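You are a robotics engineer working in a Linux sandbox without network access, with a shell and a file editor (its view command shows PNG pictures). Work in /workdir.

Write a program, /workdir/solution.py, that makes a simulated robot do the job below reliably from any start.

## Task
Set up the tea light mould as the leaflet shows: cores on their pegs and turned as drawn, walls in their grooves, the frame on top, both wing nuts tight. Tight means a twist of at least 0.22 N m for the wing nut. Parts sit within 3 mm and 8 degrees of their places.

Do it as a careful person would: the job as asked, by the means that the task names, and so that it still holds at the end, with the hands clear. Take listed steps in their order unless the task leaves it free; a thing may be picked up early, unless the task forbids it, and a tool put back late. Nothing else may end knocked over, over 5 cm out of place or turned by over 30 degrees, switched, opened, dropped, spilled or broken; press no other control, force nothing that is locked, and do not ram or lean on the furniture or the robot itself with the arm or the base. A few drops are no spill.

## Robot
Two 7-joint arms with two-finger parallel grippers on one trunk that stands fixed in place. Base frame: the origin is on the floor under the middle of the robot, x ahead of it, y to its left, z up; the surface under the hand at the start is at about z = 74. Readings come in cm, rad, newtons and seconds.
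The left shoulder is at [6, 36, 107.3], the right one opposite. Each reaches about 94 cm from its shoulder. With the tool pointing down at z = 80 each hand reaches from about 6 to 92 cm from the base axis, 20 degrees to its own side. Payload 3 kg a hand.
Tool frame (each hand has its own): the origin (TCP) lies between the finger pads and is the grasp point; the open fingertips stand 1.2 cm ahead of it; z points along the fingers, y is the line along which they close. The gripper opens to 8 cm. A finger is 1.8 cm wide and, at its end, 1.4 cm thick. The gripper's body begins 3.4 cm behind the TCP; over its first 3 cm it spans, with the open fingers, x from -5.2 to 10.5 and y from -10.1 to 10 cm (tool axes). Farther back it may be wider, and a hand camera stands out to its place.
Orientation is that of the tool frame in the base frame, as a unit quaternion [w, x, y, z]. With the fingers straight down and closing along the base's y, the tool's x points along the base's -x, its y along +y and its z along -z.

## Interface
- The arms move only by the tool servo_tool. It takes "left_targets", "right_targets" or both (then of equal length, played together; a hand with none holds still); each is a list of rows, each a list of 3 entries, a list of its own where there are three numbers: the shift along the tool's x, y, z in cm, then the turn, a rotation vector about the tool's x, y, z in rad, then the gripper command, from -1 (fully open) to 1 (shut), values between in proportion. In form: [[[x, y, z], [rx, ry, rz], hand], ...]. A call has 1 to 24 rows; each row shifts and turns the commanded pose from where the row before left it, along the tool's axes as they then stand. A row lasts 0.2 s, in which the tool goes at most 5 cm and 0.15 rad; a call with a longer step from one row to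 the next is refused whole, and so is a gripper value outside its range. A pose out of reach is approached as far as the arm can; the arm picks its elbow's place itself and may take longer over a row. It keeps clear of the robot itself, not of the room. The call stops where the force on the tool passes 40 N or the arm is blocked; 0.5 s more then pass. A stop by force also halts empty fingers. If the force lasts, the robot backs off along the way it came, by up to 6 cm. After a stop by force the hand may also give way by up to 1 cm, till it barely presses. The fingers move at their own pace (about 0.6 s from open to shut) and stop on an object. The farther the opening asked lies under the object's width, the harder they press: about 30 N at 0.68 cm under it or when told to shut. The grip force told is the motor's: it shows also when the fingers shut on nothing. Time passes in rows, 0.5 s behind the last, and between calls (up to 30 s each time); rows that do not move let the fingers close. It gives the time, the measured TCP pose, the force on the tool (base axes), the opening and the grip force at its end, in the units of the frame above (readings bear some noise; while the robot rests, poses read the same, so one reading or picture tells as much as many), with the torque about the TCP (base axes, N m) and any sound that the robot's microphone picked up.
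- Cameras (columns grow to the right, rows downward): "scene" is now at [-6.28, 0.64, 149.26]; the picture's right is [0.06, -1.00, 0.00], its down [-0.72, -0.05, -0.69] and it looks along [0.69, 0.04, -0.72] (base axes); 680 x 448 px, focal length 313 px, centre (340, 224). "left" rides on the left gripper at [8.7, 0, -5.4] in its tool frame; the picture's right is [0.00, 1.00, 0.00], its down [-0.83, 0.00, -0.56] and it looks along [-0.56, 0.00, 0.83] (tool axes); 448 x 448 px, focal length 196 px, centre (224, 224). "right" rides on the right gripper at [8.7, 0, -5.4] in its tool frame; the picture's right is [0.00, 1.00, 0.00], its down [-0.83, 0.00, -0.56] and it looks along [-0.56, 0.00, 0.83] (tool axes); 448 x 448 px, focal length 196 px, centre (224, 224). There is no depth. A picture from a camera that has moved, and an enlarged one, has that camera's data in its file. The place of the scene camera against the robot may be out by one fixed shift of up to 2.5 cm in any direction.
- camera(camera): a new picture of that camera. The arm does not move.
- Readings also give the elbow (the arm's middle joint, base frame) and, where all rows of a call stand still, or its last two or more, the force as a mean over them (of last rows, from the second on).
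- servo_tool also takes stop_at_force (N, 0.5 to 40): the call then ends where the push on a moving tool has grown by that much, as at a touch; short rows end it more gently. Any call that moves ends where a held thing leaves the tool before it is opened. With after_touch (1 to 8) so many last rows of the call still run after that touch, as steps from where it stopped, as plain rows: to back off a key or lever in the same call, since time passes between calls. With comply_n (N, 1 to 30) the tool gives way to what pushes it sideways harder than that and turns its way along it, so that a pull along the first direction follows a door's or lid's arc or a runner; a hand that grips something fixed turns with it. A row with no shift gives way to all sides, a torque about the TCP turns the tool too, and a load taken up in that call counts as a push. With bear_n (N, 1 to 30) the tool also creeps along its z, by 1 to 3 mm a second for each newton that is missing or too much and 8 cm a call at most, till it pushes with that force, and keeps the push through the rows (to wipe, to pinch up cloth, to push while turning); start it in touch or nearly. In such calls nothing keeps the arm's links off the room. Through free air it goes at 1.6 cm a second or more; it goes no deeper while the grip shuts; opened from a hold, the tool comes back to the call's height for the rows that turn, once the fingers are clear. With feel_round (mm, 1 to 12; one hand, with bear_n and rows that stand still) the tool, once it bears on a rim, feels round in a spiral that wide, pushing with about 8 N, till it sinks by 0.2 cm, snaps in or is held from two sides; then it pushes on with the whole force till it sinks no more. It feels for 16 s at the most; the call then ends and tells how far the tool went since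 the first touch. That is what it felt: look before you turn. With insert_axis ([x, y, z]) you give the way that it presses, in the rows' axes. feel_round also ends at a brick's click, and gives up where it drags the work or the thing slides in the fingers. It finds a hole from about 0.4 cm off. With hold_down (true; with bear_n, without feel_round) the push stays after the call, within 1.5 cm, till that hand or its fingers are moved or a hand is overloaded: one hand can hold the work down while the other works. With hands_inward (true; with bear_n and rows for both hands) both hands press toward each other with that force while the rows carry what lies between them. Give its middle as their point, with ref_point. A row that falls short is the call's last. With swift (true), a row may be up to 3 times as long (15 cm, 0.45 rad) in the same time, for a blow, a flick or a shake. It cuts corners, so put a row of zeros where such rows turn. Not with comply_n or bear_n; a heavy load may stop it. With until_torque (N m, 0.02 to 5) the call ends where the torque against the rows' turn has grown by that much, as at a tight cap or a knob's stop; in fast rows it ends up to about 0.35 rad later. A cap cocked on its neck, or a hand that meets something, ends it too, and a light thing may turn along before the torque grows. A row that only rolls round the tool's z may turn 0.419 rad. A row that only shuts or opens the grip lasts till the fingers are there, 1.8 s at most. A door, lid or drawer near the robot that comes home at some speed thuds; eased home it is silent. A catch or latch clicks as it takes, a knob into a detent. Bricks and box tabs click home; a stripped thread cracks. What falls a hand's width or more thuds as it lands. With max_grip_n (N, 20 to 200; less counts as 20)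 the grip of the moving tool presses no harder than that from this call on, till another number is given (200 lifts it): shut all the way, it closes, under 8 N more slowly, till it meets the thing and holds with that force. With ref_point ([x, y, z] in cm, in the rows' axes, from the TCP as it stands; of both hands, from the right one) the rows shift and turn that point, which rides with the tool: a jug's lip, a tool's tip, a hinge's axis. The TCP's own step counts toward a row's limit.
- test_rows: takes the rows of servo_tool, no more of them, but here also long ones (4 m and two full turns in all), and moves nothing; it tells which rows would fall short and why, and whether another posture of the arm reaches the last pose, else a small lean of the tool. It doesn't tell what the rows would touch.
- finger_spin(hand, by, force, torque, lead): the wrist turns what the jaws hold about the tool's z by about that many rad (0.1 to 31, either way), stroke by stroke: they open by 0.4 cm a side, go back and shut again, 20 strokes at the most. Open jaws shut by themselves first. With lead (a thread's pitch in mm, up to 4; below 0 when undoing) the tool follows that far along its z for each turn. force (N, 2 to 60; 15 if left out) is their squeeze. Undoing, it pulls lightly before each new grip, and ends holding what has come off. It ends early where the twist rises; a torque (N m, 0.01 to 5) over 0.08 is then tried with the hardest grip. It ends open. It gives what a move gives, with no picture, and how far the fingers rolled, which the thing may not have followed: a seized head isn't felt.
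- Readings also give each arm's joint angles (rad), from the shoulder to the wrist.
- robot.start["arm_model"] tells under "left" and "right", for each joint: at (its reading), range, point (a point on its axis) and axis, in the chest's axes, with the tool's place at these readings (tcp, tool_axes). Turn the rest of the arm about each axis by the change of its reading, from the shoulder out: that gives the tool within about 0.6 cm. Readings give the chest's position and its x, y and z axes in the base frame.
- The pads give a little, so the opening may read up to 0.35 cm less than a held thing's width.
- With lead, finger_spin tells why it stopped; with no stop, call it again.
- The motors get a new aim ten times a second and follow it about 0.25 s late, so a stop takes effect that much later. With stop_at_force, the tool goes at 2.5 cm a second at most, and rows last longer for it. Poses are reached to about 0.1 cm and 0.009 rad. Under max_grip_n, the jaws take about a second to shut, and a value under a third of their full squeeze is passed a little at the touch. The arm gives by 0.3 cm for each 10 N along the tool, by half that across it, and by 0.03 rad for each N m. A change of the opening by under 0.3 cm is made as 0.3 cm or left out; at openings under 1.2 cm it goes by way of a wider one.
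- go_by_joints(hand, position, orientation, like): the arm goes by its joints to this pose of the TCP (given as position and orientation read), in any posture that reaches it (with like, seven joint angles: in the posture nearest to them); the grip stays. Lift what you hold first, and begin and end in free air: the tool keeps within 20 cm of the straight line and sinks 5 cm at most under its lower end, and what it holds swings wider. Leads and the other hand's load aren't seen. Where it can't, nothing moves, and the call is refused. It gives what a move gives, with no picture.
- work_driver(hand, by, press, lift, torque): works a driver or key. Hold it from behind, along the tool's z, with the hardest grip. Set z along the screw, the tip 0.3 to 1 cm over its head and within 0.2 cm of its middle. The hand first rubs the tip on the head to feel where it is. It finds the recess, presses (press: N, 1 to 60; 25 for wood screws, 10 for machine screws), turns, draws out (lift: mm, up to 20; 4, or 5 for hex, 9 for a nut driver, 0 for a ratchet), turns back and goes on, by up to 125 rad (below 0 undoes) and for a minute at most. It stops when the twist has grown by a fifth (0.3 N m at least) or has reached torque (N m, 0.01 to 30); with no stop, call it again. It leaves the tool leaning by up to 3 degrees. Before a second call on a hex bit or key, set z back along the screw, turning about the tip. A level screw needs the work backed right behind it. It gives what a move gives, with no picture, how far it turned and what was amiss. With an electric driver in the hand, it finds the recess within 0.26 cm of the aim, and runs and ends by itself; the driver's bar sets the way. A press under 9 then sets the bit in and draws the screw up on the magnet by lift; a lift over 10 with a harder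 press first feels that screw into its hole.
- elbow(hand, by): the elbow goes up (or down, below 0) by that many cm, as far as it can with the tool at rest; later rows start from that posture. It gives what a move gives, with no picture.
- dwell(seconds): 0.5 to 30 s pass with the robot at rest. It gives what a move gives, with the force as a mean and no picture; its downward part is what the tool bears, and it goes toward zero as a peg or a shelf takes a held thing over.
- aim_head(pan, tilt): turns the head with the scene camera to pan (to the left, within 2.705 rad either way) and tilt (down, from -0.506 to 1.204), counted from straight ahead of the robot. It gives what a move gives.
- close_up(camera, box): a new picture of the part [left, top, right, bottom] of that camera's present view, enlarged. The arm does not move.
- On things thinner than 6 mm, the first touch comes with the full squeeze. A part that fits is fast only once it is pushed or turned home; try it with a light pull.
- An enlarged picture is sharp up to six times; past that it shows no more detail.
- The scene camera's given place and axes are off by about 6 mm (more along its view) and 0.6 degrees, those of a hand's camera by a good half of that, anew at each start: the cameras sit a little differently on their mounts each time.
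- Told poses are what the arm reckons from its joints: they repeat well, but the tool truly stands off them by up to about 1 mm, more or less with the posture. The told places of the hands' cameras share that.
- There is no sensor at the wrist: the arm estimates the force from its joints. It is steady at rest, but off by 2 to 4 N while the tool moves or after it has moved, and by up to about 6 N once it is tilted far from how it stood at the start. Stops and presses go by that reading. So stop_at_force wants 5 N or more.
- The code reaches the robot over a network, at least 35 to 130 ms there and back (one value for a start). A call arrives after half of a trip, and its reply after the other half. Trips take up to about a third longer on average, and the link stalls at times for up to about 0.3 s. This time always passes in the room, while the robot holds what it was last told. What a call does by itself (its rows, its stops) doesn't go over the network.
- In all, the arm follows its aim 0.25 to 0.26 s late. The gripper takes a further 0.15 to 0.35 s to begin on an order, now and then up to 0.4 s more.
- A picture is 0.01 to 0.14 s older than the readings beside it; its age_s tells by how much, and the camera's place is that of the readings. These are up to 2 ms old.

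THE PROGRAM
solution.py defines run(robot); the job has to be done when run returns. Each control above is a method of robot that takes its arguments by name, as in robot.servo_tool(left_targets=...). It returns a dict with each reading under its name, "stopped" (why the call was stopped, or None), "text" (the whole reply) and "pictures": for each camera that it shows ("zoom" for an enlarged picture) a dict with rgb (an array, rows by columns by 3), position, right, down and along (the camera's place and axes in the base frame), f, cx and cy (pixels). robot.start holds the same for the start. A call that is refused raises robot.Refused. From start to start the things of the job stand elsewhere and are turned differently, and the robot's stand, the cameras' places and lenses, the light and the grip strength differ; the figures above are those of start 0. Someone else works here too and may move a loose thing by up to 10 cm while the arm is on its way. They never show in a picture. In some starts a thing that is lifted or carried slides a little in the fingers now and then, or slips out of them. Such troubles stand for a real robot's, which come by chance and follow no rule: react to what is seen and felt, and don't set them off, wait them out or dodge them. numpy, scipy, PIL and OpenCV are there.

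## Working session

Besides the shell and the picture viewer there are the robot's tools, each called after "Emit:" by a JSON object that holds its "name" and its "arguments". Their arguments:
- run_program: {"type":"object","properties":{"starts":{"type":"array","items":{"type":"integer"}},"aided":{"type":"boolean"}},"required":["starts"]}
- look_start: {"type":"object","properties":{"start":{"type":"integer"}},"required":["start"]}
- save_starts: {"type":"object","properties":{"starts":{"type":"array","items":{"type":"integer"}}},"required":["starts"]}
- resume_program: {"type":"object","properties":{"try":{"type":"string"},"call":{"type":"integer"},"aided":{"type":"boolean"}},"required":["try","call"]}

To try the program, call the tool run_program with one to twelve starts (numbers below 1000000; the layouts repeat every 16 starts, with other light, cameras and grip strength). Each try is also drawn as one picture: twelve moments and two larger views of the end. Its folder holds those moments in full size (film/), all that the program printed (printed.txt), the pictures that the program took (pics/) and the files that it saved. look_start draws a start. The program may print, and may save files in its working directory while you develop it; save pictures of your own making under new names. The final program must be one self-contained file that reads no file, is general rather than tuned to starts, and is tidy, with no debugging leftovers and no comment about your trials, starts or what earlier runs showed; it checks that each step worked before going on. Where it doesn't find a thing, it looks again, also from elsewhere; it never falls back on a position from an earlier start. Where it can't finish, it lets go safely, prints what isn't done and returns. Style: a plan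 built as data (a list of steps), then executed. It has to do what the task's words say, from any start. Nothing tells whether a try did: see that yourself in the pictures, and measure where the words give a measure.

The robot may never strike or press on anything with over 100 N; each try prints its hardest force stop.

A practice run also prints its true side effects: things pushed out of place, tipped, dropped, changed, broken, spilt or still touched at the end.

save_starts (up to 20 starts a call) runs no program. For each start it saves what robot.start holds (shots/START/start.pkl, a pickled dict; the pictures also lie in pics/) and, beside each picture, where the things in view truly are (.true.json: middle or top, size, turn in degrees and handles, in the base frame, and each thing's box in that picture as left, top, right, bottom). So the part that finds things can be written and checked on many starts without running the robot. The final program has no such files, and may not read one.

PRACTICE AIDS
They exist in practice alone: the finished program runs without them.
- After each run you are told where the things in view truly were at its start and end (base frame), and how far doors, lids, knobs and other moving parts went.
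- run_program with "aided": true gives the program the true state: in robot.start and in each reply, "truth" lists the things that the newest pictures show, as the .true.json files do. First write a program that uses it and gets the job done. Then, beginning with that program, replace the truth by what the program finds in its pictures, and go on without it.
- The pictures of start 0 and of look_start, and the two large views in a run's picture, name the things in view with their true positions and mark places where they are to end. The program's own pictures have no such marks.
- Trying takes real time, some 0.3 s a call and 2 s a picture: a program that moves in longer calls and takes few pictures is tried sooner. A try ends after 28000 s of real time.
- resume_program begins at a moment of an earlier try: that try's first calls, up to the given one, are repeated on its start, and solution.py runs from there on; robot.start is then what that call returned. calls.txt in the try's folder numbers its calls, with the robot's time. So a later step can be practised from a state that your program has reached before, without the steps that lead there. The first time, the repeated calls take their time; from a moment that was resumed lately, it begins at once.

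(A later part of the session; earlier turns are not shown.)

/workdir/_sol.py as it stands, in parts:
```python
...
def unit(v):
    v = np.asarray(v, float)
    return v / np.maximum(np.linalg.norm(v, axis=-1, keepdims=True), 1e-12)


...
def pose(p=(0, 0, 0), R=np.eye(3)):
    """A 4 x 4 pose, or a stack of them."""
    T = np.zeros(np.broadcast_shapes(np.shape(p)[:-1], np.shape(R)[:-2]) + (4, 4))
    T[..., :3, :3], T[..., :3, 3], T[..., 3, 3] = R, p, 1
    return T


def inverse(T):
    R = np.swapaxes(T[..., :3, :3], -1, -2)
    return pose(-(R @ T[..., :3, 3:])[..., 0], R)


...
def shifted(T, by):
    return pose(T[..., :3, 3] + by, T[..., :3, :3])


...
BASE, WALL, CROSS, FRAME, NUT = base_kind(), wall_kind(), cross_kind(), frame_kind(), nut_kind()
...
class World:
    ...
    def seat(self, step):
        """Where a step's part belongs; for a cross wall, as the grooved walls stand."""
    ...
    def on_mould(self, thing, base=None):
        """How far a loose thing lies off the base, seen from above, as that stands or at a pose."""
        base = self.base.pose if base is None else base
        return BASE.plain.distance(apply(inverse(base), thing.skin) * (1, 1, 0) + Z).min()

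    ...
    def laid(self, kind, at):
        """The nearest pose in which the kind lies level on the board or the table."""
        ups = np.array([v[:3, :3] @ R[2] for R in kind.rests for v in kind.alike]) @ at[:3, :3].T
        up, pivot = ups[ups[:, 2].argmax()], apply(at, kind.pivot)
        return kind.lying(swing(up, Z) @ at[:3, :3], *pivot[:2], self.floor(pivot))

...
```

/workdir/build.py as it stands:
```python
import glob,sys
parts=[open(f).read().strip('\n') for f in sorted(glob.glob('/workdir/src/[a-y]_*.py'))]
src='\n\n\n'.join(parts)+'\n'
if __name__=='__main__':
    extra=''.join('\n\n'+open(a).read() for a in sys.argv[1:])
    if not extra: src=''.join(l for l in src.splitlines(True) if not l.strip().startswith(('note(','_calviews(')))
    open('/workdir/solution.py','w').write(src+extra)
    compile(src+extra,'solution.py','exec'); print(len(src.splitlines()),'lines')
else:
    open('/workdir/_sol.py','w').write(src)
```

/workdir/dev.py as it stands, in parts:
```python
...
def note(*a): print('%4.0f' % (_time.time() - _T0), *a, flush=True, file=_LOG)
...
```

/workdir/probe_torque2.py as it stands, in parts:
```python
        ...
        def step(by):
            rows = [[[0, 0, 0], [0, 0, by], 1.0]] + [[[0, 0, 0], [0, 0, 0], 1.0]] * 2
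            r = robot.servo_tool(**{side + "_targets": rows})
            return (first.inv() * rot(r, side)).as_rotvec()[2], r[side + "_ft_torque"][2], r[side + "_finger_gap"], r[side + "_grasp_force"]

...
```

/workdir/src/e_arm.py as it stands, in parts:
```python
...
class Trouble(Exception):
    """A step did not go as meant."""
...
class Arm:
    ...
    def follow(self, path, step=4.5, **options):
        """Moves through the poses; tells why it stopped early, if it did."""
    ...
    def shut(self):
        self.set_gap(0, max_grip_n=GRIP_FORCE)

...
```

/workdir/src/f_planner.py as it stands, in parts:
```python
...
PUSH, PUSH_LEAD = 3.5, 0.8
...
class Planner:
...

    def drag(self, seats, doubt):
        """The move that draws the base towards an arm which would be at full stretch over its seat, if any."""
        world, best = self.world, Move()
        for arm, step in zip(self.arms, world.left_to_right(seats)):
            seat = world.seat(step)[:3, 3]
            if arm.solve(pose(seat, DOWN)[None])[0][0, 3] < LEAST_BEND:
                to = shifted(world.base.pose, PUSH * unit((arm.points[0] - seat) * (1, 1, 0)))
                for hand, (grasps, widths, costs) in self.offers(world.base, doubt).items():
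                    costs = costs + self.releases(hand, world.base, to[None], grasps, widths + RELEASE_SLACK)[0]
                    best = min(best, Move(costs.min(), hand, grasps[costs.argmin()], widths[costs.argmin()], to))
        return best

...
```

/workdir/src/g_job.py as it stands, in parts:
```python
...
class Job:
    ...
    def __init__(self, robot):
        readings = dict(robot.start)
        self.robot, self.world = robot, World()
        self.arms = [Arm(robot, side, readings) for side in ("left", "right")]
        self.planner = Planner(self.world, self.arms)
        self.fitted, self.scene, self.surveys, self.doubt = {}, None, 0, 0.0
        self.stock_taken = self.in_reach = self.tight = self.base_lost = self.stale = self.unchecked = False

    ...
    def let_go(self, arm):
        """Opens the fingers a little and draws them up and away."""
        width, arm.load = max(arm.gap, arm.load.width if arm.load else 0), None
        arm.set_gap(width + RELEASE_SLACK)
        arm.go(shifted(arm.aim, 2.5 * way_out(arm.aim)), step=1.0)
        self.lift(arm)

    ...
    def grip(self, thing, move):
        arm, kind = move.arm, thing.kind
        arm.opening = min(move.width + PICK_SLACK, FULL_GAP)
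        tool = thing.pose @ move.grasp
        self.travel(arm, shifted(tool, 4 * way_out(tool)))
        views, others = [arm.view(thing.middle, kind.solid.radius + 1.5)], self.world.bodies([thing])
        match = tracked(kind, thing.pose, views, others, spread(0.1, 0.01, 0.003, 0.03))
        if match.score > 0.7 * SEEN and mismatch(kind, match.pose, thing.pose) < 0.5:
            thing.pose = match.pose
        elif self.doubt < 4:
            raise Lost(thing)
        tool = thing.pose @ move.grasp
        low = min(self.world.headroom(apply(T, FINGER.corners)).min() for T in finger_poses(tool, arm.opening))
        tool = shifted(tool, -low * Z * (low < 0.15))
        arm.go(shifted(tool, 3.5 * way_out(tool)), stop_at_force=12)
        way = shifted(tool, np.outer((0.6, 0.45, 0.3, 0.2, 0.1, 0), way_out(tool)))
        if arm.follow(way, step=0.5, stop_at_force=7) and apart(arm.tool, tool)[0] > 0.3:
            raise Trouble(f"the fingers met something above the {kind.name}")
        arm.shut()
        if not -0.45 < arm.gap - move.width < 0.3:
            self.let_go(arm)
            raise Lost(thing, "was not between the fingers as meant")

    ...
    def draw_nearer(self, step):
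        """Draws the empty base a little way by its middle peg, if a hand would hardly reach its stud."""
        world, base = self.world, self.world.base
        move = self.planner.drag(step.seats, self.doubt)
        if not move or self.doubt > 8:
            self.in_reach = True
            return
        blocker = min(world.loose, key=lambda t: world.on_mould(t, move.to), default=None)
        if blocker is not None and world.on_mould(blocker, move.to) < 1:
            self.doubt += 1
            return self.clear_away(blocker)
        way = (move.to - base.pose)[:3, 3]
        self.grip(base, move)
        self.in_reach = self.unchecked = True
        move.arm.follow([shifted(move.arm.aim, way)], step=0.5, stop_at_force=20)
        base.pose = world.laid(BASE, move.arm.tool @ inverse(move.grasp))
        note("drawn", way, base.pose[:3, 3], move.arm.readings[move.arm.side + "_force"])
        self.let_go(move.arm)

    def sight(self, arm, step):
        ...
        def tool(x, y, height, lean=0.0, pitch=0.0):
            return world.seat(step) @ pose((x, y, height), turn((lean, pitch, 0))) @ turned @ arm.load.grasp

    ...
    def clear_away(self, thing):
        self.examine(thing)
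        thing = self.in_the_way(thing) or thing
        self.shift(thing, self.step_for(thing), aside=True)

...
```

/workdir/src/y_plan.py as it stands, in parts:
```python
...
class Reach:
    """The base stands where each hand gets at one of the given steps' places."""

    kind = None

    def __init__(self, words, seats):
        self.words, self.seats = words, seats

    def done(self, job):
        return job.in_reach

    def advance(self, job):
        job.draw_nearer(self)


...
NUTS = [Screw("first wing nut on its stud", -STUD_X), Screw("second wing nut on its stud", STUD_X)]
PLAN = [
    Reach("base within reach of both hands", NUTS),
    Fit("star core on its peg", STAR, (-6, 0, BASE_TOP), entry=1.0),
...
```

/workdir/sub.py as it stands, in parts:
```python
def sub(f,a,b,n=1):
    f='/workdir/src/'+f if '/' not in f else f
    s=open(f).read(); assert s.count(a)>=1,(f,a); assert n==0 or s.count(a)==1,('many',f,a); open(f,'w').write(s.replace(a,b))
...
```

Emit:
{"name": "run_program", "arguments": {"starts": [514,518,608,610,614,618]}}

```text
start 514: the program ran to its end; ended at 1808 s after 1221 calls; force stops 0; side effects: none; picture: runs/052_start514/film.png
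truly, at the start (base frame, cm): mould base middle [51.6, 0.8, 78.8], turned -89.0 degrees; star core middle [38.9, -34.3, 76.1], turned 137.0 degrees; heart core middle [56.4, 40.6, 76.1], turned 89.0 degrees; hexagon core middle [45.3, -36.9, 76.1], turned 8.0 degrees; grooved wall middle [64.5, 15.3, 77.0], turned -55.0 degrees; grooved wall middle [59.0, -40.1, 77.0], turned 105.0 degrees; cross wall middle [30.8, 20.8, 74.5], turned -157.0 degrees; cross wall middle [61.6, 35.6, 76.8], turned -150.0 degrees; cross wall middle [61.8, -20.5, 76.8], turned 144.0 degrees; cross wall middle [66.5, -10.6, 76.8], turned 144.0 degrees; clamp frame middle [39.8, 0.6, 75.3], turned -89.0 degrees; wing nut middle [44.5, 25.0, 75.5], turned -64.0 degrees; wing nut middle [50.1, -41.8, 74.6], turned -44.0 degrees; work board middle [51.6, 0.8, 74.4], turned -89.0 degrees; mould leaflet middle [84.5, -10.5, 87.3], turned -85.0 degrees
truly, at the end (base frame, cm): mould base middle [51.4, 0.9, 78.8], turned -91.0 degrees; star core middle [51.7, 6.9, 77.7], turned -91.0 degrees; heart core middle [51.4, 0.9, 77.7], turned -91.0 degrees; hexagon core middle [51.4, -5.1, 77.7], turned -91.0 degrees; grooved wall middle [54.5, 0.8, 78.1], turned 89.0 degrees; grooved wall middle [48.3, 0.9, 78.1], turned -91.0 degrees; cross wall middle [51.4, -8.1, 78.4], turned 89.0 degrees; cross wall middle [51.5, 3.9, 78.4], turned -91.0 degrees; cross wall middle [51.4, -2.1, 78.4], turned -90.0 degrees; cross wall middle [51.5, 9.9, 78.4], turned -91.0 degrees; clamp frame middle [51.4, 0.9, 80.9], turned -90.0 degrees; wing nut middle [51.5, 12.8, 82.4], turned 83.0 degrees; wing nut middle [51.3, -11.0, 82.4], turned -163.0 degrees
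Trouble: the grooved wall is not in its place.
Trouble: the cross wall sits askew in the fingers.
The mould is set up.

start 518: the program ran to its end; ended at 1499 s after 935 calls; force stops 0; side effects: none; picture: runs/052_start518/film.png
truly, at the start (base frame, cm): mould base middle [48.3, 3.3, 78.8], turned -89.0 degrees; star core middle [63.9, 1.6, 76.1], turned -6.0 degrees; heart core middle [57.8, 25.8, 76.1], turned -61.0 degrees; hexagon core middle [27.3, -6.9, 75.3], turned 85.0 degrees; grooved wall middle [49.8, 34.9, 77.0], turned 1.0 degrees; grooved wall middle [55.9, -27.1, 77.0], turned 172.0 degrees; cross wall middle [46.4, 40.5, 76.8], turned 109.0 degrees; cross wall middle [34.7, 38.1, 76.8], turned -48.0 degrees; cross wall middle [38.4, -31.2, 76.8], turned -69.0 degrees; cross wall middle [28.8, -14.2, 74.5], turned 6.0 degrees; clamp frame middle [36.5, 3.1, 75.3], turned -89.0 degrees; wing nut middle [61.1, 19.6, 75.5], turned -102.0 degrees; wing nut middle [59.8, 10.7, 75.5], turned 125.0 degrees; work board middle [48.3, 3.3, 74.4], turned -89.0 degrees; mould leaflet middle [78.9, 1.9, 87.3], turned -90.0 degrees
truly, at the end (base frame, cm): mould base middle [48.4, 3.4, 78.8], turned -90.0 degrees; star core middle [48.6, 9.4, 77.7], turned -90.0 degrees; heart core middle [48.5, 3.4, 77.7], turned -90.0 degrees; hexagon core middle [48.5, -2.5, 77.7], turned -90.0 degrees; grooved wall middle [45.4, 3.4, 78.1], turned -90.0 degrees; grooved wall middle [51.6, 3.5, 78.1], turned 90.0 degrees; cross wall middle [48.5, 6.5, 78.4], turned 91.0 degrees; cross wall middle [48.4, 12.4, 78.4], turned 91.0 degrees; cross wall middle [48.5, 0.4, 78.4], turned 91.0 degrees; cross wall middle [48.5, -5.6, 78.4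], turned 91.0 degrees; clamp frame middle [48.5, 3.4, 80.9], turned -90.0 degrees; wing nut middle [48.5, -8.5, 82.4], turned 176.0 degrees; wing nut middle [48.4, 15.3, 82.4], turned 22.0 degrees
Trouble: the grooved wall slipped out of the fingers.
Trouble: the fingers met something above the clamp frame.
The mould is set up.

start 608: the program ran to its end; ended at 1553 s after 941 calls; force stops 1, the hardest at 40 N; side effects: none; picture: runs/052_start608/film.png
truly, at the start (base frame, cm): mould base middle [76.6, 14.8, 78.8], turned -89.0 degrees; star core middle [56.2, -14.4, 76.1], turned -103.0 degrees; heart core middle [65.1, 6.3, 76.1], turned 27.0 degrees; hexagon core middle [47.6, -16.0, 76.1], turned -161.0 degrees; grooved wall middle [72.4, 41.7, 77.0], turned 21.0 degrees; grooved wall middle [72.8, -30.7, 77.0], turned -60.0 degrees; cross wall middle [51.8, 5.0, 76.8], turned -179.0 degrees; cross wall middle [51.0, 45.6, 76.8], turned 55.0 degrees; cross wall middle [68.8, -0.5, 76.8], turned 19.0 degrees; cross wall middle [71.7, -6.7, 76.8], turned -91.0 degrees; clamp frame middle [55.7, 16.1, 75.3], turned -5.0 degrees; wing nut middle [45.7, 35.8, 75.5], turned -167.0 degrees; wing nut middle [60.6, -20.1, 75.5], turned 19.0 degrees; work board middle [63.3, 10.0, 74.4], turned -89.0 degrees
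truly, at the end (base frame, cm): mould base middle [75.4, 14.1, 78.8], turned -89.0 degrees; star core middle [75.5, 20.1, 77.7], turned -90.0 degrees; heart core middle [75.4, 14.1, 77.7], turned -90.0 degrees; hexagon core middle [75.4, 8.2, 77.7], turned -90.0 degrees; grooved wall middle [78.5, 14.1, 78.1], turned 91.0 degrees; grooved wall middle [72.3, 14.1, 78.1], turned -89.0 degrees; cross wall middle [75.4, 23.1, 78.4], turned -90.0 degrees; cross wall middle [75.5, 5.1, 78.4], turned -90.0 degrees; cross wall middle [75.4, 11.1, 78.4], turned -90.0 degrees; cross wall middle [75.3, 17.1, 78.4], turned 90.0 degrees; clamp frame middle [75.4, 14.1, 80.9], turned 91.0 degrees; wing nut middle [75.5, 2.2, 82.4], turned -94.0 degrees; wing nut middle [75.3, 26.0, 82.4], turned 41.0 degrees
The mould is set up.

start 610: the program ran to its end; ended at 2867 s after 1754 calls; force stops 0; side effects: none; picture: runs/052_start610/film.png
truly, at the start (base frame, cm): mould base middle [51.6, 0.8, 78.8], turned -89.0 degrees; star core middle [38.9, -34.3, 76.1], turned 137.0 degrees; heart core middle [56.4, 40.6, 76.1], turned 89.0 degrees; hexagon core middle [45.3, -36.9, 76.1], turned 8.0 degrees; grooved wall middle [64.5, 15.3, 77.0], turned -55.0 degrees; grooved wall middle [59.0, -40.1, 77.0], turned 105.0 degrees; cross wall middle [30.8, 20.8, 74.5], turned -157.0 degrees; cross wall middle [61.6, 35.6, 76.8], turned -150.0 degrees; cross wall middle [61.8, -20.5, 76.8], turned 144.0 degrees; cross wall middle [66.5, -10.6, 76.8], turned 144.0 degrees; clamp frame middle [39.8, 0.6, 75.3], turned -89.0 degrees; wing nut middle [44.5, 25.0, 75.5], turned -64.0 degrees; wing nut middle [50.1, -41.8, 74.6], turned -44.0 degrees; work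 board middle [51.6, 0.8, 74.4], turned -89.0 degrees; mould leaflet middle [84.5, -10.5, 87.3], turned -85.0 degrees
truly, at the end (base frame, cm): mould base middle [51.8, 0.9, 78.8], turned -91.0 degrees; star core middle [52.0, 6.9, 77.7], turned -92.0 degrees; heart core middle [51.8, 0.9, 77.7], turned -92.0 degrees; hexagon core middle [51.7, -5.1, 77.7], turned -91.0 degrees; grooved wall middle [54.8, 0.8, 78.1], turned 89.0 degrees; grooved wall middle [48.6, 0.9, 78.1], turned 89.0 degrees; cross wall middle [51.9, 9.9, 78.4], turned -91.0 degrees; cross wall middle [51.7, -2.1, 78.4], turned 89.0 degrees; cross wall middle [51.8, 3.9, 78.4], turned 89.0 degrees; cross wall middle [51.6, -8.1, 78.4], turned 89.0 degrees; clamp frame middle [51.7, 0.9, 80.9], turned -91.0 degrees; wing nut middle [52.0, 12.8, 82.4], turned 17.0 degrees; wing nut middle [51.5, -11.0, 82.4], turned -107.0 degrees
Trouble: the grooved wall slipped out of the fingers.
Trouble: the grooved wall is not in its place.
Trouble: the grooved wall is not in its place.
Trouble: the wing nut slipped out of the fingers.
Trouble: the wing nut slipped out of the fingers.
The mould is set up.

start 614: the program ran to its end; ended at 1765 s after 1062 calls; force stops 0; side effects: none; picture: runs/052_start614/film.png
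truly, at the start (base frame, cm): mould base middle [48.3, 3.3, 78.8], turned -89.0 degrees; star core middle [63.9, 1.6, 76.1], turned -6.0 degrees; heart core middle [57.8, 25.8, 76.1], turned -61.0 degrees; hexagon core middle [27.3, -6.9, 75.3], turned 85.0 degrees; grooved wall middle [49.8, 34.9, 77.0], turned 1.0 degrees; grooved wall middle [55.9, -27.1, 77.0], turned 172.0 degrees; cross wall middle [46.4, 40.5, 76.8], turned 109.0 degrees; cross wall middle [34.7, 38.1, 76.8], turned -48.0 degrees; cross wall middle [38.4, -31.2, 76.8], turned -69.0 degrees; cross wall middle [28.8, -14.2, 74.5], turned 6.0 degrees; clamp frame middle [36.5, 3.1, 75.3], turned -89.0 degrees; wing nut middle [61.1, 19.6, 75.5], turned -102.0 degrees; wing nut middle [59.8, 10.7, 75.5], turned 125.0 degrees; mould leaflet middle [78.9, 1.9, 87.3], turned -90.0 degrees; work board middle [48.3, 3.3, 74.4], turned -89.0 degrees
truly, at the end (base frame, cm): mould base middle [48.3, 3.3, 78.8], turned -90.0 degrees; star core middle [48.5, 9.4, 77.7], turned -90.0 degrees; heart core middle [48.3, 3.3, 77.7], turned -90.0 degrees; hexagon core middle [48.3, -2.7, 77.7], turned 89.0 degrees; grooved wall middle [45.2, 3.4, 78.1], turned -90.0 degrees; grooved wall middle [51.4, 3.3, 78.1], turned 90.0 degrees; cross wall middle [48.4, 6.4, 78.4], turned 90.0 degrees; cross wall middle [48.4, 12.3, 78.4], turned -90.0 degrees; cross wall middle [48.3, 0.4, 78.4], turned 89.0 degrees; cross wall middle [48.2, -5.7, 78.4], turned 90.0 degrees; clamp frame middle [48.3, 3.3, 80.9], turned 89.0 degrees; wing nut middle [48.4, 15.2, 82.4], turned 35.0 degrees; wing nut middle [48.2, -8.6, 82.4], turned -61.0 degrees
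Trouble: the hexagon core slipped out of the fingers.
Trouble: the cross wall slipped out of the fingers.
The mould is set up.

start 618: the program ran to its end; ended at 1404 s after 902 calls; force stops 0; side effects: none; picture: runs/052_start618/film.png
truly, at the start (base frame, cm): mould base middle [65.8, 17.2, 78.8], turned 113.0 degrees; star core middle [51.5, -6.7, 76.1], turned 166.0 degrees; heart core middle [42.6, 38.5, 76.1], turned 46.0 degrees; hexagon core middle [57.4, -17.9, 76.1], turned 85.0 degrees; grooved wall middle [57.2, 42.8, 77.0], turned 4.0 degrees; grooved wall middle [71.0, -24.0, 77.0], turned -120.0 degrees; cross wall middle [50.3, 50.0, 76.8], turned 124.0 degrees; cross wall middle [58.7, 49.4, 76.8], turned -146.0 degrees; cross wall middle [65.5, -3.4, 76.8], turned 178.0 degrees; cross wall middle [40.0, -19.5, 76.0], turned -10.0 degrees; clamp frame middle [43.6, 13.3, 75.3], turned -99.0 degrees; wing nut middle [42.0, 43.5, 75.5], turned -167.0 degrees; wing nut middle [58.0, -24.3, 75.5], turned 41.0 degrees; work board middle [57.3, 11.3, 74.4], turned -86.0 degrees; mould leaflet middle [92.1, 3.7, 87.3], turned -92.0 degrees
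truly, at the end (base frame, cm): mould base middle [65.8, 17.3, 78.8], turned 112.0 degrees; star core middle [67.9, 11.7, 77.7], turned 112.0 degrees; heart core middle [65.8, 17.3, 77.7], turned 112.0 degrees; hexagon core middle [63.5, 22.9, 77.7], turned 113.0 degrees; grooved wall middle [62.9, 16.2, 78.1], turned -68.0 degrees; grooved wall middle [68.7, 18.5, 78.1], turned 112.0 degrees; cross wall middle [69.2, 9.0, 78.4], turned 112.0 degrees; cross wall middle [64.6, 20.1, 78.4], turned 112.0 degrees; cross wall middle [66.9, 14.6, 78.4], turned -68.0 degrees; cross wall middle [62.4, 25.7, 78.4], turned -68.0 degrees; clamp frame middle [65.7, 17.3, 80.9], turned 112.0 degrees; wing nut middle [61.3, 28.4, 82.4], turned 178.0 degrees; wing nut middle [70.3, 6.3, 82.4], turned 54.0 degrees
The mould is set up.
```

```bash
cd /workdir; sed -n 5,34p runs/052_start608/log.txt | grep -v -E "o0[0-9]+_" | cut -c1-420; grep -n "limit" runs/052_start608/log.txt | cut -c1-60; echo; grep -n -B5 "met something" runs/052_start518/log.txt | cut -c1-280; echo;  grep -n -E "TROUBLE|STEP" runs/052_start610/log.txt | cut -c1-150 | sed -e 's/STEP //' | awk '{printf "%s | ", $0} END {print ""}'
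```

```text
 196 STEP base within reach of both hands cp 74
 225   move cross wall left cost 10.4 w5.70 tilt 0>0 [60.   27.89 74.8 ] grasp [0.  0.  3.4]
 245   gap 5.66 34.1 [-0.9, -2.1, 3.1]
 256   move cross wall left cost 9.2 w5.66 tilt 0>11 [60.   27.89 74.8 ] grasp [-0.33  0.    3.23]
 280 STEP base within reach of both hands cp 101
 305   gap 7.37 34.2 [-1.9, 1.5, 2.3]
 340 STEP base within reach of both hands cp 129
 365   gap 1.18 34.2 [-0.9, 0.7, 2.8]
 394 STEP base within reach of both hands cp 156
 407   gap 0.80 33.8 [-2.0, 0.3, 3.5]
 411   STOP servo_tool stopped in row 6 (left hand): the force on the tool passed its limit at 40 N (the readings are from after the stop); the commanded pose is now the measured one [74.95 14.08 77.84] [ 0.33  0.86 -0.02  1.64 -0.18  0.4   0.49] [33.81, 26.68, 121.69] [-1.2, -0.8, 1.8]
 411 drawn [-3.07 -1.68  0.  ] [75.19 14.09 74.8 ] [-1.2, -0.8, 1.8]
 424 STEP star core on its peg cp 175
 439   move star core left cost 2.1 w3.16 tilt 1>0 home grasp [-0.08 -0.12  2.1 ]
28: 411   STOP servo_tool stopped in row 6 (left hand): the 

201-1115   check fourth cross w e0.86 [ 0.01 -0.04 -0.1 ] 0.14  
202-1115 STEP frame on top cp 578
203-1123     o117_loc_clamp e0.86 c0.79 [36.68  3.12 75.3 ] moved [ 0.01  0.07 -0.01] up [-0. -0.  1.] off level 0.00
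204-1123   move clamp frame left cost 7.4 w1.20 tilt 0>0 home grasp [0.  3.1 1.3]
205-1130     o118_tr_clamp e0.90 c0.81 [-0.04  0.01  0.  ] [-0.1 -0.   0.3]
206:1133 TROUBLE the fingers met something above the clamp frame @ bring shift pick grip call 591

5: 210 base within reach of both hands cp 75 | 6: 210 star core on its peg cp 75 | 23: 336 heart core on its peg cp 126 | 38: 416 hexagon core on its peg cp 168 | 55: 539 back wall in its groove cp 222 | 72: 634 front wall in its groove cp 279 | 82: 680 TROUBLE the grooved wall slipped out of the fingers @ bring shift insert go arrives follow stretch check_load call 305 | 87: 748 front wall in its groove cp 344 | 94: 766 second cross wall in its grooves cp 357 | 117: 869 third cross wall in its grooves cp 427 | 138: 929 first cross wall in its grooves cp 464 | 161: 983 fourth cross wall in its grooves cp 502 | 169:1065 fourth cross wall in its grooves cp 540 | 177:1123 fourth cross wall in its grooves cp 568 | 185:1185 fourth cross wall in its grooves cp 596 | 202:1259 TROUBLE the grooved wall is not in its place @ catch_up inspect call 640 | 207:1334 back wall in its groove cp 678 | 218:1426 back wall in its groove cp 726 | 229:1522 back wall in its groove cp 773 | 240:1610 back wall in its groove cp 816 | 251:1701 back wall in its groove cp 859 | 256:1771 back wall in its groove cp 892 | 273:1897 TROUBLE the grooved wall is not in its place @ catch_up inspect call 950 | 278:1973 back wall in its groove cp 987 | 283:2038 back wall in its groove cp 1023 | 298:2132 back wall in its groove cp 1078 | 313:2173 front wall in its groove cp 1114 | 330:2227 second cross wall in its grooves cp 1157 | 349:2274 third cross wall in its grooves cp 1197 | 370:2327 first cross wall in its grooves cp 1237 | 393:2369 fourth cross wall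 in its grooves cp 1275 | 418:2415 frame on top cp 1314 | 433:2456 first wing nut on its stud cp 1351 | 441:2490 TROUBLE the wing nut slipped out of the fingers @ bring shift pick lift go arrives follow stretch check_load call 1386 | 446:2514 first wing nut on its stud cp 1410 | 455:2552 first wing nut on its stud cp 1445 | 469:2588 second wing nut on its stud cp 1482 | 471:2627 second wing nut on its stud cp 1500 | 480:2653 TROUBLE the wing nut slipped out of the fingers @ bring shift set_down travel cross arrives follow stretch check_load call 1521 | 484:2682 second wing nut on its stud cp 1545 | 492:2716 second wing nut on its stud cp 1572 | 507:2753 both wing nuts tight cp 1611 | 
```

```bash
cd /workdir; sed -n 186,203p runs/052_start610/log.txt | cut -c1-170; echo ...; sed -n 257,274p runs/052_start610/log.txt | cut -c1-170; echo; grep -n -B9 "TROUBLE" runs/052_start514/log.txt | cut -c1-170
```

```text
1192     o108_loc_cross e0.88 c0.93 [ 60.95 -26.18  76.8 ] moved [-0.13 -0.02 -0.  ] up [-0. -0.  1.] off level 0.00
1194   move cross wall right cost 4.9 w1.00 tilt 0>0 home grasp [0.   0.   4.15]
1197     o109_tr_cross e0.83 c0.94 [-0.03 -0.   -0.  ] [-0.  -0.1  0. ]
1200   gap 0.92 36.6 [1.6, 0.7, -1.7]
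1203     o110_tr_cross e0.89 c0.95 [ 0.01  0.07 -0.  ] [-0.5  1.  -0.1]
1203   move cross wall right cost 4.0 w0.92 tilt 0>1 home grasp [-0.05 -0.09  4.15]
1211     o111_tr_cross e0.88 c0.93 [ 0.14  0.   -0.02] [ 0.1  0.  -0.1]
1211     o112_tr_mould e0.85 c0.67 [0.12 0.07 0.01] [-0.2 -0.  -0.2]
1214     o113_tr_cross e0.86 c0.94 [-0.01  0.01  0.03] [-0.1 -0.1 -0.3]
1214     o114_tr_mould e0.87 c0.66 [0.   0.01 0.  ] [-0.1 -0.   0. ]
1231 insert 0 0 left 1.16 [1.5, 1.0, -0.3]
1245     o115_tr_mould e0.62 c0.60 [-0.03 -0.02  0.01] [-0.  -0.   0.2]
1245     o116_tr_grooved e0.73 c0.88 [0.13 0.03 0.14] [ 0.4  0.  -0.1]
1249   check back wall in i e0.75 [ 0.15 -0.03  0.09] 0.26 BAD o117_fit_grooved.jpg
1258     o118_tr_grooved e0.60 c0.70 [0.1  0.09 0.1 ] [-0.4 -0.4 -0. ]
1259   check back wall in i e0.60 [0.13 0.03 0.04] 0.21 BAD o119_fit_grooved.jpg
1259 TROUBLE the grooved wall is not in its place @ catch_up inspect call 640
1294 parts groo(54.9,0.5) clam(39.9,0.6) wing(44.5,25.0) wing(50.1,-41.7)
...
1782     o156_loc_grooved e0.91 c0.99 [56.84 -2.99 77.01] moved [ 0.11 -0.03  0.  ] up [-0.    1.    0.02] off level 1.65
1790     o157_loc_grooved e0.87 c0.99 [56.86 -2.99 77.04] moved [0.02 0.01 0.03] up [0.   1.   0.01] off level 1.71
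1807     o158_tr_grooved e0.87 c0.97 [-0.02  0.05 -0.  ] [ 0.1 -0.  -0. ]
1811   gap 4.45 37.3 [1.5, -0.5, 2.7]
1815     o159_tr_grooved e0.91 c0.98 [ 0.05 -0.   -0.01] [ 0.1 -0.2 -0.4]
1832     o160_tr_grooved e0.87 c0.97 [ 0.03 -0.04 -0.  ] [-0.2 -0.1 -0. ]
1838     o161_tr_grooved e0.89 c0.96 [ 0.04 -0.11  0.05] [-0.  -0.8  0.2]
1843   gap 1.21 37.4 [1.7, 0.7, -0.6]
1848     o162_tr_grooved e0.88 c0.93 [0.03 0.11 0.05] [ 0.  -0.2 -0.3]
1848   move grooved wall right cost 6.1 w1.21 tilt 44>0 [ 61.   -20.16  79.3 ] grasp [ 6.11 -0.03  0.83]
1861     o163_tr_grooved e0.83 c0.94 [ 0.03  0.02 -0.02] [0.2 0.2 0.3]
1880     o164_tr_mould e0.65 c0.67 [ 0.07  0.06 -0.  ] [-0.   0.  -0.1]
1881     o165_tr_grooved e0.30 c0.86 [-0.06  0.02  0.34] [ 0.3  1.7 -0.5]
1884   check front wall in  e0.40 [-0.09  0.    0.53] 0.61 BAD o166_fit_grooved.jpg
1894     o167_tr_grooved e0.31 c0.85 [-0.01  0.01  0.33] [ 0.4  3.7 -0.5]
1897   check front wall in  e0.40 [ 0.21 -0.06  0.47] 0.89 BAD o168_fit_grooved.jpg
1897 TROUBLE the grooved wall is not in its place @ catch_up inspect call 950
1940 parts groo(48.7,0.4) cros(51.3,33.7) cros(52.1,-26.3) cros(51.4,21.7) cros(60.4,27.8) clam(39.9,0.6) groo(61.0,-20.2) wing(44.5,25.0) wing(50.1,-41.7)

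107- 766     o065_tr_mould e0.84 c0.60 [0.   0.03 0.  ] [ 0. -0. -0.]
108- 786 insert 0 0 left 1.35 [0.6, 0.0, 2.5]
109- 799     o066_tr_mould e0.78 c0.73 [-0.  0.  0.] [-0.   0.  -0.1]
110- 799     o067_tr_grooved e0.88 c0.93 [-0.   -0.09  0.04] [ 0.1 -0.6 -0.1]
111- 799   check back wall in i e0.88 [ 0.03 -0.05 -0.01] 0.09  
112- 800     o068_tr_grooved e0.88 c0.99 [-0.11 -0.11  0.19] [-0.8  0.4 -0.3]
113- 800   check front wall in  e0.88 [-0.03 -0.26  0.24] 0.58 BAD o069_fit_grooved.jpg
114- 810     o070_tr_grooved e0.87 c0.98 [ 0.08  0.03 -0.15] [ 0.3 -0.8 -0.1]
115- 810   check front wall in  e0.87 [ 0.05 -0.23  0.09] 0.42 BAD o071_fit_grooved.jpg
116: 810 TROUBLE the grooved wall is not in its place @ catch_up inspect call 402
--
118- 864     o073_loc_grooved e0.84 c0.98 [48.28  0.25 78.36] moved [-0.04 -0.2   0.11] up [0.02 0.01 1.  ] off level 1.54
119- 880     o074_tr_mould e0.75 c0.71 [ 0.07 -0.03  0.  ] [-0.  -0.   0.3]
120- 880 STEP front wall in its groove cp 435
121- 888     o075_loc_grooved e0.90 c0.96 [48.23  0.46 78.41] moved [-0.05  0.21  0.04] up [0.02 0.   1.  ] off level 1.61
122- 903     o076_loc_cross e0.75 c0.92 [51.54  3.22 78.57] moved [ 0.12 -0.44  0.18] up [-0.17 -0.01  0.99] off level 1.95
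123- 908   move cross wall left cost 15.0 w1.00 tilt 31>30 [57.24 24.83 74.8 ] grasp [ 0.   -0.69  4.79]
124- 926     o077_tr_cross e0.77 c0.82 [ 0.02  0.13 -0.  ] [-0.  -0.   0.6]
125- 931   gap 0.88 35.0 [-3.3, -1.9, 2.1]
126- 937     o078_tr_cross e0.34 c0.69 [-0.1  -0.01 -0.12] [-0.7 13.9 -2. ]
127: 937 TROUBLE the cross wall sits askew in the fingers @ bring clear_away shift gauge call 463
```

View /workdir/runs/052_start610/o117_fit_grooved.jpg

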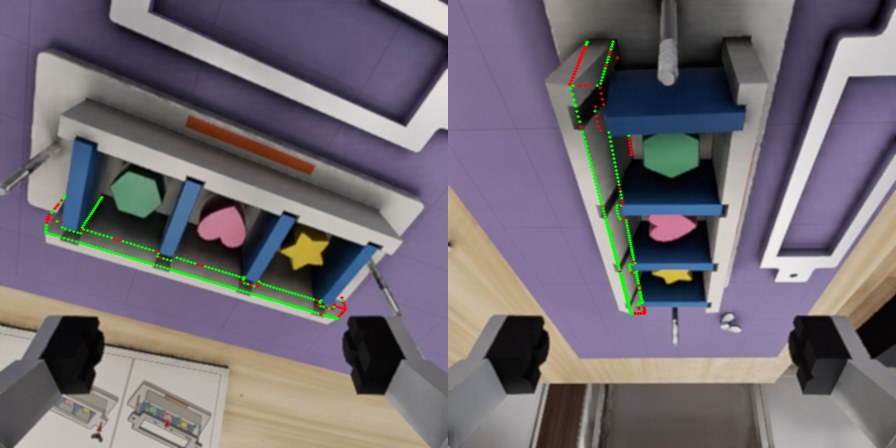

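View /workdir/runs/052_start514/o069_fit_grooved.jpg

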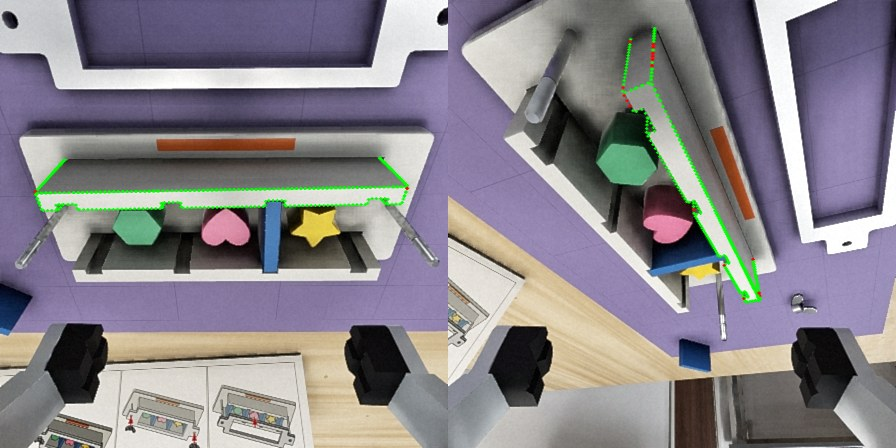

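```bash
cd /workdir; sed -n 97,108p runs/052_start514/log.txt | cut -c1-170; echo; sed -n 203,207p runs/052_start610/log.txt | cut -c1-170; grep -E "check back" runs/052_start610/log.txt | head -8; grep -h "^ *[0-9]* insert" runs/05[12]_*/log.txt | awk '$6>0.5 {print $6}' | sort -n | tr '\n' ' '
```

```text
 729     o058_loc_cross e0.80 c0.95 [30.59 20.74 74.49] moved [-0.12 -0.02 -0.07] up [ 1. -0.  0.] off level 0.02
 741     o059_loc_cross e0.68 c0.78 [ 66.46 -10.74  76.41] moved [ 0.09 -0.11 -0.26] up [0. 0. 1.] off level 0.40
 743   move cross wall right cost 4.1 w1.00 tilt 0>0 home grasp [0.  0.  3.4]
 746     o060_tr_cross e0.73 c0.87 [-0.14  0.1   0.  ] [-0.  -0.   0.3]
 751   gap 0.99 35.1 [0.4, -1.1, 1.5]
 755     o061_tr_cross e0.90 c0.96 [-0.02  0.03  0.35] [-0.4  0.1 -0.1]
 755   move cross wall right cost 4.3 w0.99 tilt 0>0 home grasp [-0.04  0.02  3.05]
 761     o062_tr_cross e0.89 c0.95 [ 0.   -0.11  0.01] [0.3 0.1 0.1]
 762     o063_tr_mould e0.79 c0.63 [ 0.   -0.05  0.01] [0.1 0.1 0.1]
 766     o064_tr_cross e0.91 c0.95 [-0.    0.02  0.  ] [-0.   0.1 -0.1]
 766     o065_tr_mould e0.84 c0.60 [0.   0.03 0.  ] [ 0. -0. -0.]
 786 insert 0 0 left 1.35 [0.6, 0.0, 2.5]

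1294 parts groo(54.9,0.5) clam(39.9,0.6) wing(44.5,25.0) wing(50.1,-41.7)
1313     o121_loc_grooved e0.65 c0.66 [55.05  0.52 78.3 ] moved [0.15 0.05 0.16] up [-0.   -0.02 -1.  ] off level 1.27
1323     o122_loc_grooved e0.88 c0.94 [55.48  0.47 78.26] moved [ 0.43 -0.05 -0.03] up [-0.    0.33 -0.95] off level 1.72
1334     o123_tr_mould e0.70 c0.50 [ 0.04 -0.01  0.01] [ 0.1 -0.   0. ]
1334 STEP back wall in its groove cp 678
 634   check back wall in i e0.86 [ 0.02  0.02 -0.02] 0.04  
 766   check back wall in i e0.91 [0.02 0.01 0.03] 0.06  
 869   check back wall in i e0.89 [ 0.02 -0.05  0.01] 0.09  
 928   check back wall in i e0.88 [ 0.03 -0.04 -0.01] 0.08  
 983   check back wall in i e0.90 [ 0.   -0.03 -0.05] 0.11  
1249   check back wall in i e0.75 [ 0.15 -0.03  0.09] 0.26 BAD o117_fit_grooved.jpg
1259   check back wall in i e0.60 [0.13 0.03 0.04] 0.21 BAD o119_fit_grooved.jpg
2173   check back wall in i e0.90 [ 0.01  0.01 -0.01] 0.03  
0.51 0.55 0.77 0.78 0.79 0.84 1.14 1.14 1.16 1.16 1.17 1.17 1.17 1.17 1.18 1.18 1.18 1.19 1.19 1.19 1.19 1.19 1.19 1.19 1.19 1.20 1.20 1.21 1.21 1.21 1.21 1.22 1.22 1.22 1.22 1.22 1.23 1.23 1.23 1.23 1.23 1.23 1.23 1.23 1.24 1.25 1.25 1.25 1.26 1.35 1.54 4.02 
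```

```bash
cd /workdir; cat mkcp.py; cat > /tmp/e.py <<'E'
from sub import sub
sub('f_planner.py', '''    def drag(self, seats, doubt):
        """The move that draws the base towards an arm which would be at full stretch over its seat, if any."""''',
'''    def drag(self, seats, far, doubt):
        """The move that draws the base so far towards an arm that would be at full stretch over its seat."""''')
sub('f_planner.py', '''to = shifted(world.base.pose, PUSH * unit(''', '''to = shifted(world.base.pose, far * unit(''')
sub('g_job.py', '''        """Draws the empty base a little way by its middle peg, if a hand would hardly reach its stud."""
        world, base = self.world, self.world.base
        move = self.planner.drag(step.seats, self.doubt)
        if not move or self.doubt > 8:
            self.in_reach = True
            return
        blocker = min(world.loose, key=lambda t: world.on_mould(t, move.to), default=None)
        if blocker is not None and world.on_mould(blocker, move.to) < 1:
            self.doubt += 1
            return self.clear_away(blocker)
        way = (move.to - base.pose)[:3, 3]
        self.grip(base, move)
        self.in_reach = self.unchecked = True
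        move.arm.follow([shifted(move.arm.aim, way)], step=0.5, stop_at_force=20)
        base.pose = world.laid(BASE, move.arm.tool @ inverse(move.grasp))
        note("drawn", way, base.pose[:3, 3], move.arm.readings[move.arm.side + "_force"])
        self.let_go(move.arm)
''', '''        """Moves the empty base a little way by its middle peg, if a hand would hardly reach its stud."""
        world, base = self.world, self.world.base
        move = self.planner.drag(step.seats, step.most - self.drawn, self.doubt)
        self.in_reach = not move or self.drawn > step.most - 1 or self.doubt > 12
        if self.in_reach:
            return
        self.doubt += 1
        for thing in world.loose:
            if world.on_mould(thing, move.to) < 1:
                return self.clear_away(thing)
        arm, way = move.arm, (move.to - base.pose)[:3, 3]
        self.grip(base, move)
        start, self.unchecked = arm.aim, True
        arm.follow(shifted(start, np.array([0.4 * Z, 0.4 * Z + way])), step=0.2, stop_at_force=15)
        note("drawn", way, arm.tool[:3, 3], arm.readings[arm.side + "_force"], arm.gap)
        way = (arm.aim - start)[:3, 3] * (1, 1, 0)
        base.pose, self.drawn = shifted(base.pose, way), self.drawn + np.linalg.norm(way)
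        arm.follow([shifted(start, way)], step=0.1, stop_at_force=8)
        self.let_go(arm)
''')
sub('g_job.py', '''self.fitted, self.scene, self.surveys, self.doubt = {}, None, 0, 0.0''', '''self.fitted, self.scene, self.surveys, self.doubt, self.drawn = {}, None, 0, 0.0, 0.0''')
sub('y_plan.py', '''    """The base stands where each hand gets at one of the given steps' places."""

    kind = None

    def __init__(self, words, seats):
        self.words, self.seats = words, seats
''', '''    """The base comes nearer, by so many cm at most, till each hand gets at one of the given steps' places."""

    kind = None

    def __init__(self, words, seats, most):
        self.words, self.seats, self.most = words, seats, most
''')
sub('y_plan.py', '''Reach("base within reach of both hands", NUTS),''', '''Reach("base within reach of both hands", NUTS, most=3.5),''')
sub('g_job.py', '''            raise Trouble(f"the fingers met something above the {kind.name}")
        arm.shut()''', '''            note("met", arm.tool[:3, 3], tool[:3, 3], low, arm.readings[arm.side + "_force"], arm.readings["text"][:150])
            raise Trouble(f"the fingers met something above the {kind.name}")
        arm.shut()''')
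E
PYTHONPATH=.:$PYTHONPATH python3 /tmp/e.py; sed -n 578,594p runs/052_start518/calls.txt | tr '\n' ';'; ls runs/052_start518/pics | sed -n '/^58[0-9]/p;/^59[0-9]/p' | tr '\n' ' '
```

```text
import sys, pickle
out = {}
for spec in sys.argv[1:]:
    run, n = spec.split(':')
    d = pickle.load(open(f'runs/{run}/cp{n}.pkl', 'rb'))
    for p in d['start']['pictures'].values():
        p['rgb'] = p['rgb'][::4, ::4].copy()
    out[tuple(round(v) for v in d['readings']['left_position'] + d['readings']['right_position']) + (d['readings']['time'],)] = pickle.dumps(d)
    print(run, n, d['readings']['time'])
open('dev_cp.py', 'w').write('CPS = %r\n' % out)
578 902.5 s close_up;579 904.2 s test_rows;580 905.6 s servo_tool;581 905.7 s close_up;582 905.8 s test_rows;583 911.0 s servo_tool;584 911.1 s close_up;585 912.6 s test_rows;586 916.0 s servo_tool;587 916.1 s test_rows;588 920.3 s servo_tool;589 920.4 s close_up;590 921.9 s servo_tool;591 923.9 s servo_tool;592 924.7 s servo_tool;593 924.8 s test_rows;594 928.0 s servo_tool;582_zoom.json 582_zoom.png 590_zoom.json 590_zoom.png 593_zoom.json 593_zoom.png 596_zoom.json 596_zoom.png 
```

```bash
cd /workdir; cat > solution.py <<'E'
def run(robot):
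    s = robot.start
    print(s["text"][:700])
    print(s["left_position"], s["left_orientation"], s["left_force"], s["left_finger_gap"], s["left_ft_torque"])
    robot.camera(camera="left"); robot.camera(camera="scene")
    for k in range(8):
        r = robot.servo_tool(left_targets=[[[0, 0, 0.1], [0, 0, 0], 0.45]] + [[[0, 0, 0], [0, 0, 0], 0.45]] * 3)
        print(r["left_position"], r["left_force"], r["left_ft_torque"], r["stopped"])
        if abs(r["left_force"][2]) > 12: break
E
```

```text
(no output)
```

Emit:
{"name": "resume_program", "arguments": {"try": "052_start518", "call": 591}}

```text
start 518: the program ran to its end; ended at 935 s after 10 calls; force stops 0; side effects: tea frame is still touched; picture: runs/053_start518/film.png
truly, at the start (base frame, cm): mould base middle [48.3, 3.3, 78.8], turned -89.0 degrees; star core middle [63.9, 1.6, 76.1], turned -6.0 degrees; heart core middle [57.8, 25.8, 76.1], turned -61.0 degrees; hexagon core middle [27.3, -6.9, 75.3], turned 85.0 degrees; grooved wall middle [49.8, 34.9, 77.0], turned 1.0 degrees; grooved wall middle [55.9, -27.1, 77.0], turned 172.0 degrees; cross wall middle [46.4, 40.5, 76.8], turned 109.0 degrees; cross wall middle [34.7, 38.1, 76.8], turned -48.0 degrees; cross wall middle [38.4, -31.2, 76.8], turned -69.0 degrees; cross wall middle [28.8, -14.2, 74.5], turned 6.0 degrees; clamp frame middle [36.5, 3.1, 75.3], turned -89.0 degrees; wing nut middle [61.1, 19.6, 75.5], turned -102.0 degrees; wing nut middle [59.8, 10.7, 75.5], turned 125.0 degrees; work board middle [48.3, 3.3, 74.4], turned -89.0 degrees; mould leaflet middle [78.9, 1.9, 87.3], turned -90.0 degrees
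truly, at the end (base frame, cm): mould base middle [48.5, 3.4, 78.8], turned -89.0 degrees; heart core middle [48.5, 3.4, 77.7], turned -90.0 degrees; hexagon core middle [48.6, -2.6, 77.7], turned -89.0 degrees; grooved wall middle [45.4, 3.3, 78.1], turned -89.0 degrees; grooved wall middle [51.6, 3.5, 78.1], turned 91.0 degrees; cross wall middle [48.5, 0.4, 78.4], turned 92.0 degrees; cross wall middle [48.6, -5.6, 78.4], turned 91.0 degrees; clamp frame middle [36.2, -2.1, 75.3], turned -89.0 degrees; wing nut middle [59.8, 10.7, 75.5], turned 125.0 degrees; work board middle [48.3, 3.3, 74.4], turned -89.0 degrees; mould leaflet middle [78.9, 1.9, 87.3], turned -90.0 degrees
time: 923.9
left_position: [33.57, 3.07, 77.01]
left_orientation: [-0.001, 0.699, 0.715, 0.001]
left_force: [0.5, -1.2, 0.0]
left_ft_torque: [0.15, 0.1, 0.01]
left_finger_gap: 2.18
left_grasp_force: 0.1
left_joint angles: [0.45, 0.394, 0.316, 2.564, -0.543, 0.234, -0.274]
left_elbow: [22.41, 25.28, 133.49]
right_position: [45.92, -40.01, 111.99]
right_orientation: [-0.002, 0.0, 1.0, -0.001]
right_force: [1.1, -0.1, 0.1]
right_ft_torque: [0.06, 0.12, -0.08]
right_finger_gap: 7.99
right_grasp_force: 0.0
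right_joint angles: [-0.11, -0.482, 0.009, 2.428, 0.003, 1.201, -0.105]
right_elbow: [-1.29, -35.09, 139.1]
left joints allow a turn about the tool's z of: [3.84, -3.665]
chest position: [-0.01
[33.57, 3.07, 77.01] [-0.001, 0.699, 0.715, 0.001] [0.5, -1.2, 0.0] 2.18 [0.15, 0.1, 0.01]
[33.58, 3.1, 76.9] [1.1, -0.5, 0.6] [0.15, 0.18, 0.03] None
[33.58, 3.1, 76.79] [1.2, -1.9, 0.5] [0.27, 0.21, 0.04] None
[33.58, 3.06, 76.71] [1.0, -1.0, 0.4] [0.21, 0.16, 0.07] None
[33.58, 3.08, 76.6] [0.5, -1.4, 0.7] [0.24, 0.09, 0.07] None
[33.58, 3.09, 76.51] [0.4, -1.0, 0.2] [0.28, 0.01, 0.1] None
[33.6, 3.09, 76.41] [0.9, -1.5, 1.0] [0.35, 0.19, 0.19] None
[33.58, 3.09, 76.31] [0.8, -1.3, 1.5] [0.24, 0.12, 0.16] None
[33.59, 3.06, 76.18] [0.9, -1.6, 2.3] [0.28, 0.14, 0.14] None
```

```bash
cd /workdir; python3 build.py dev.py dev_run.py
```

```text
2630 lines
```

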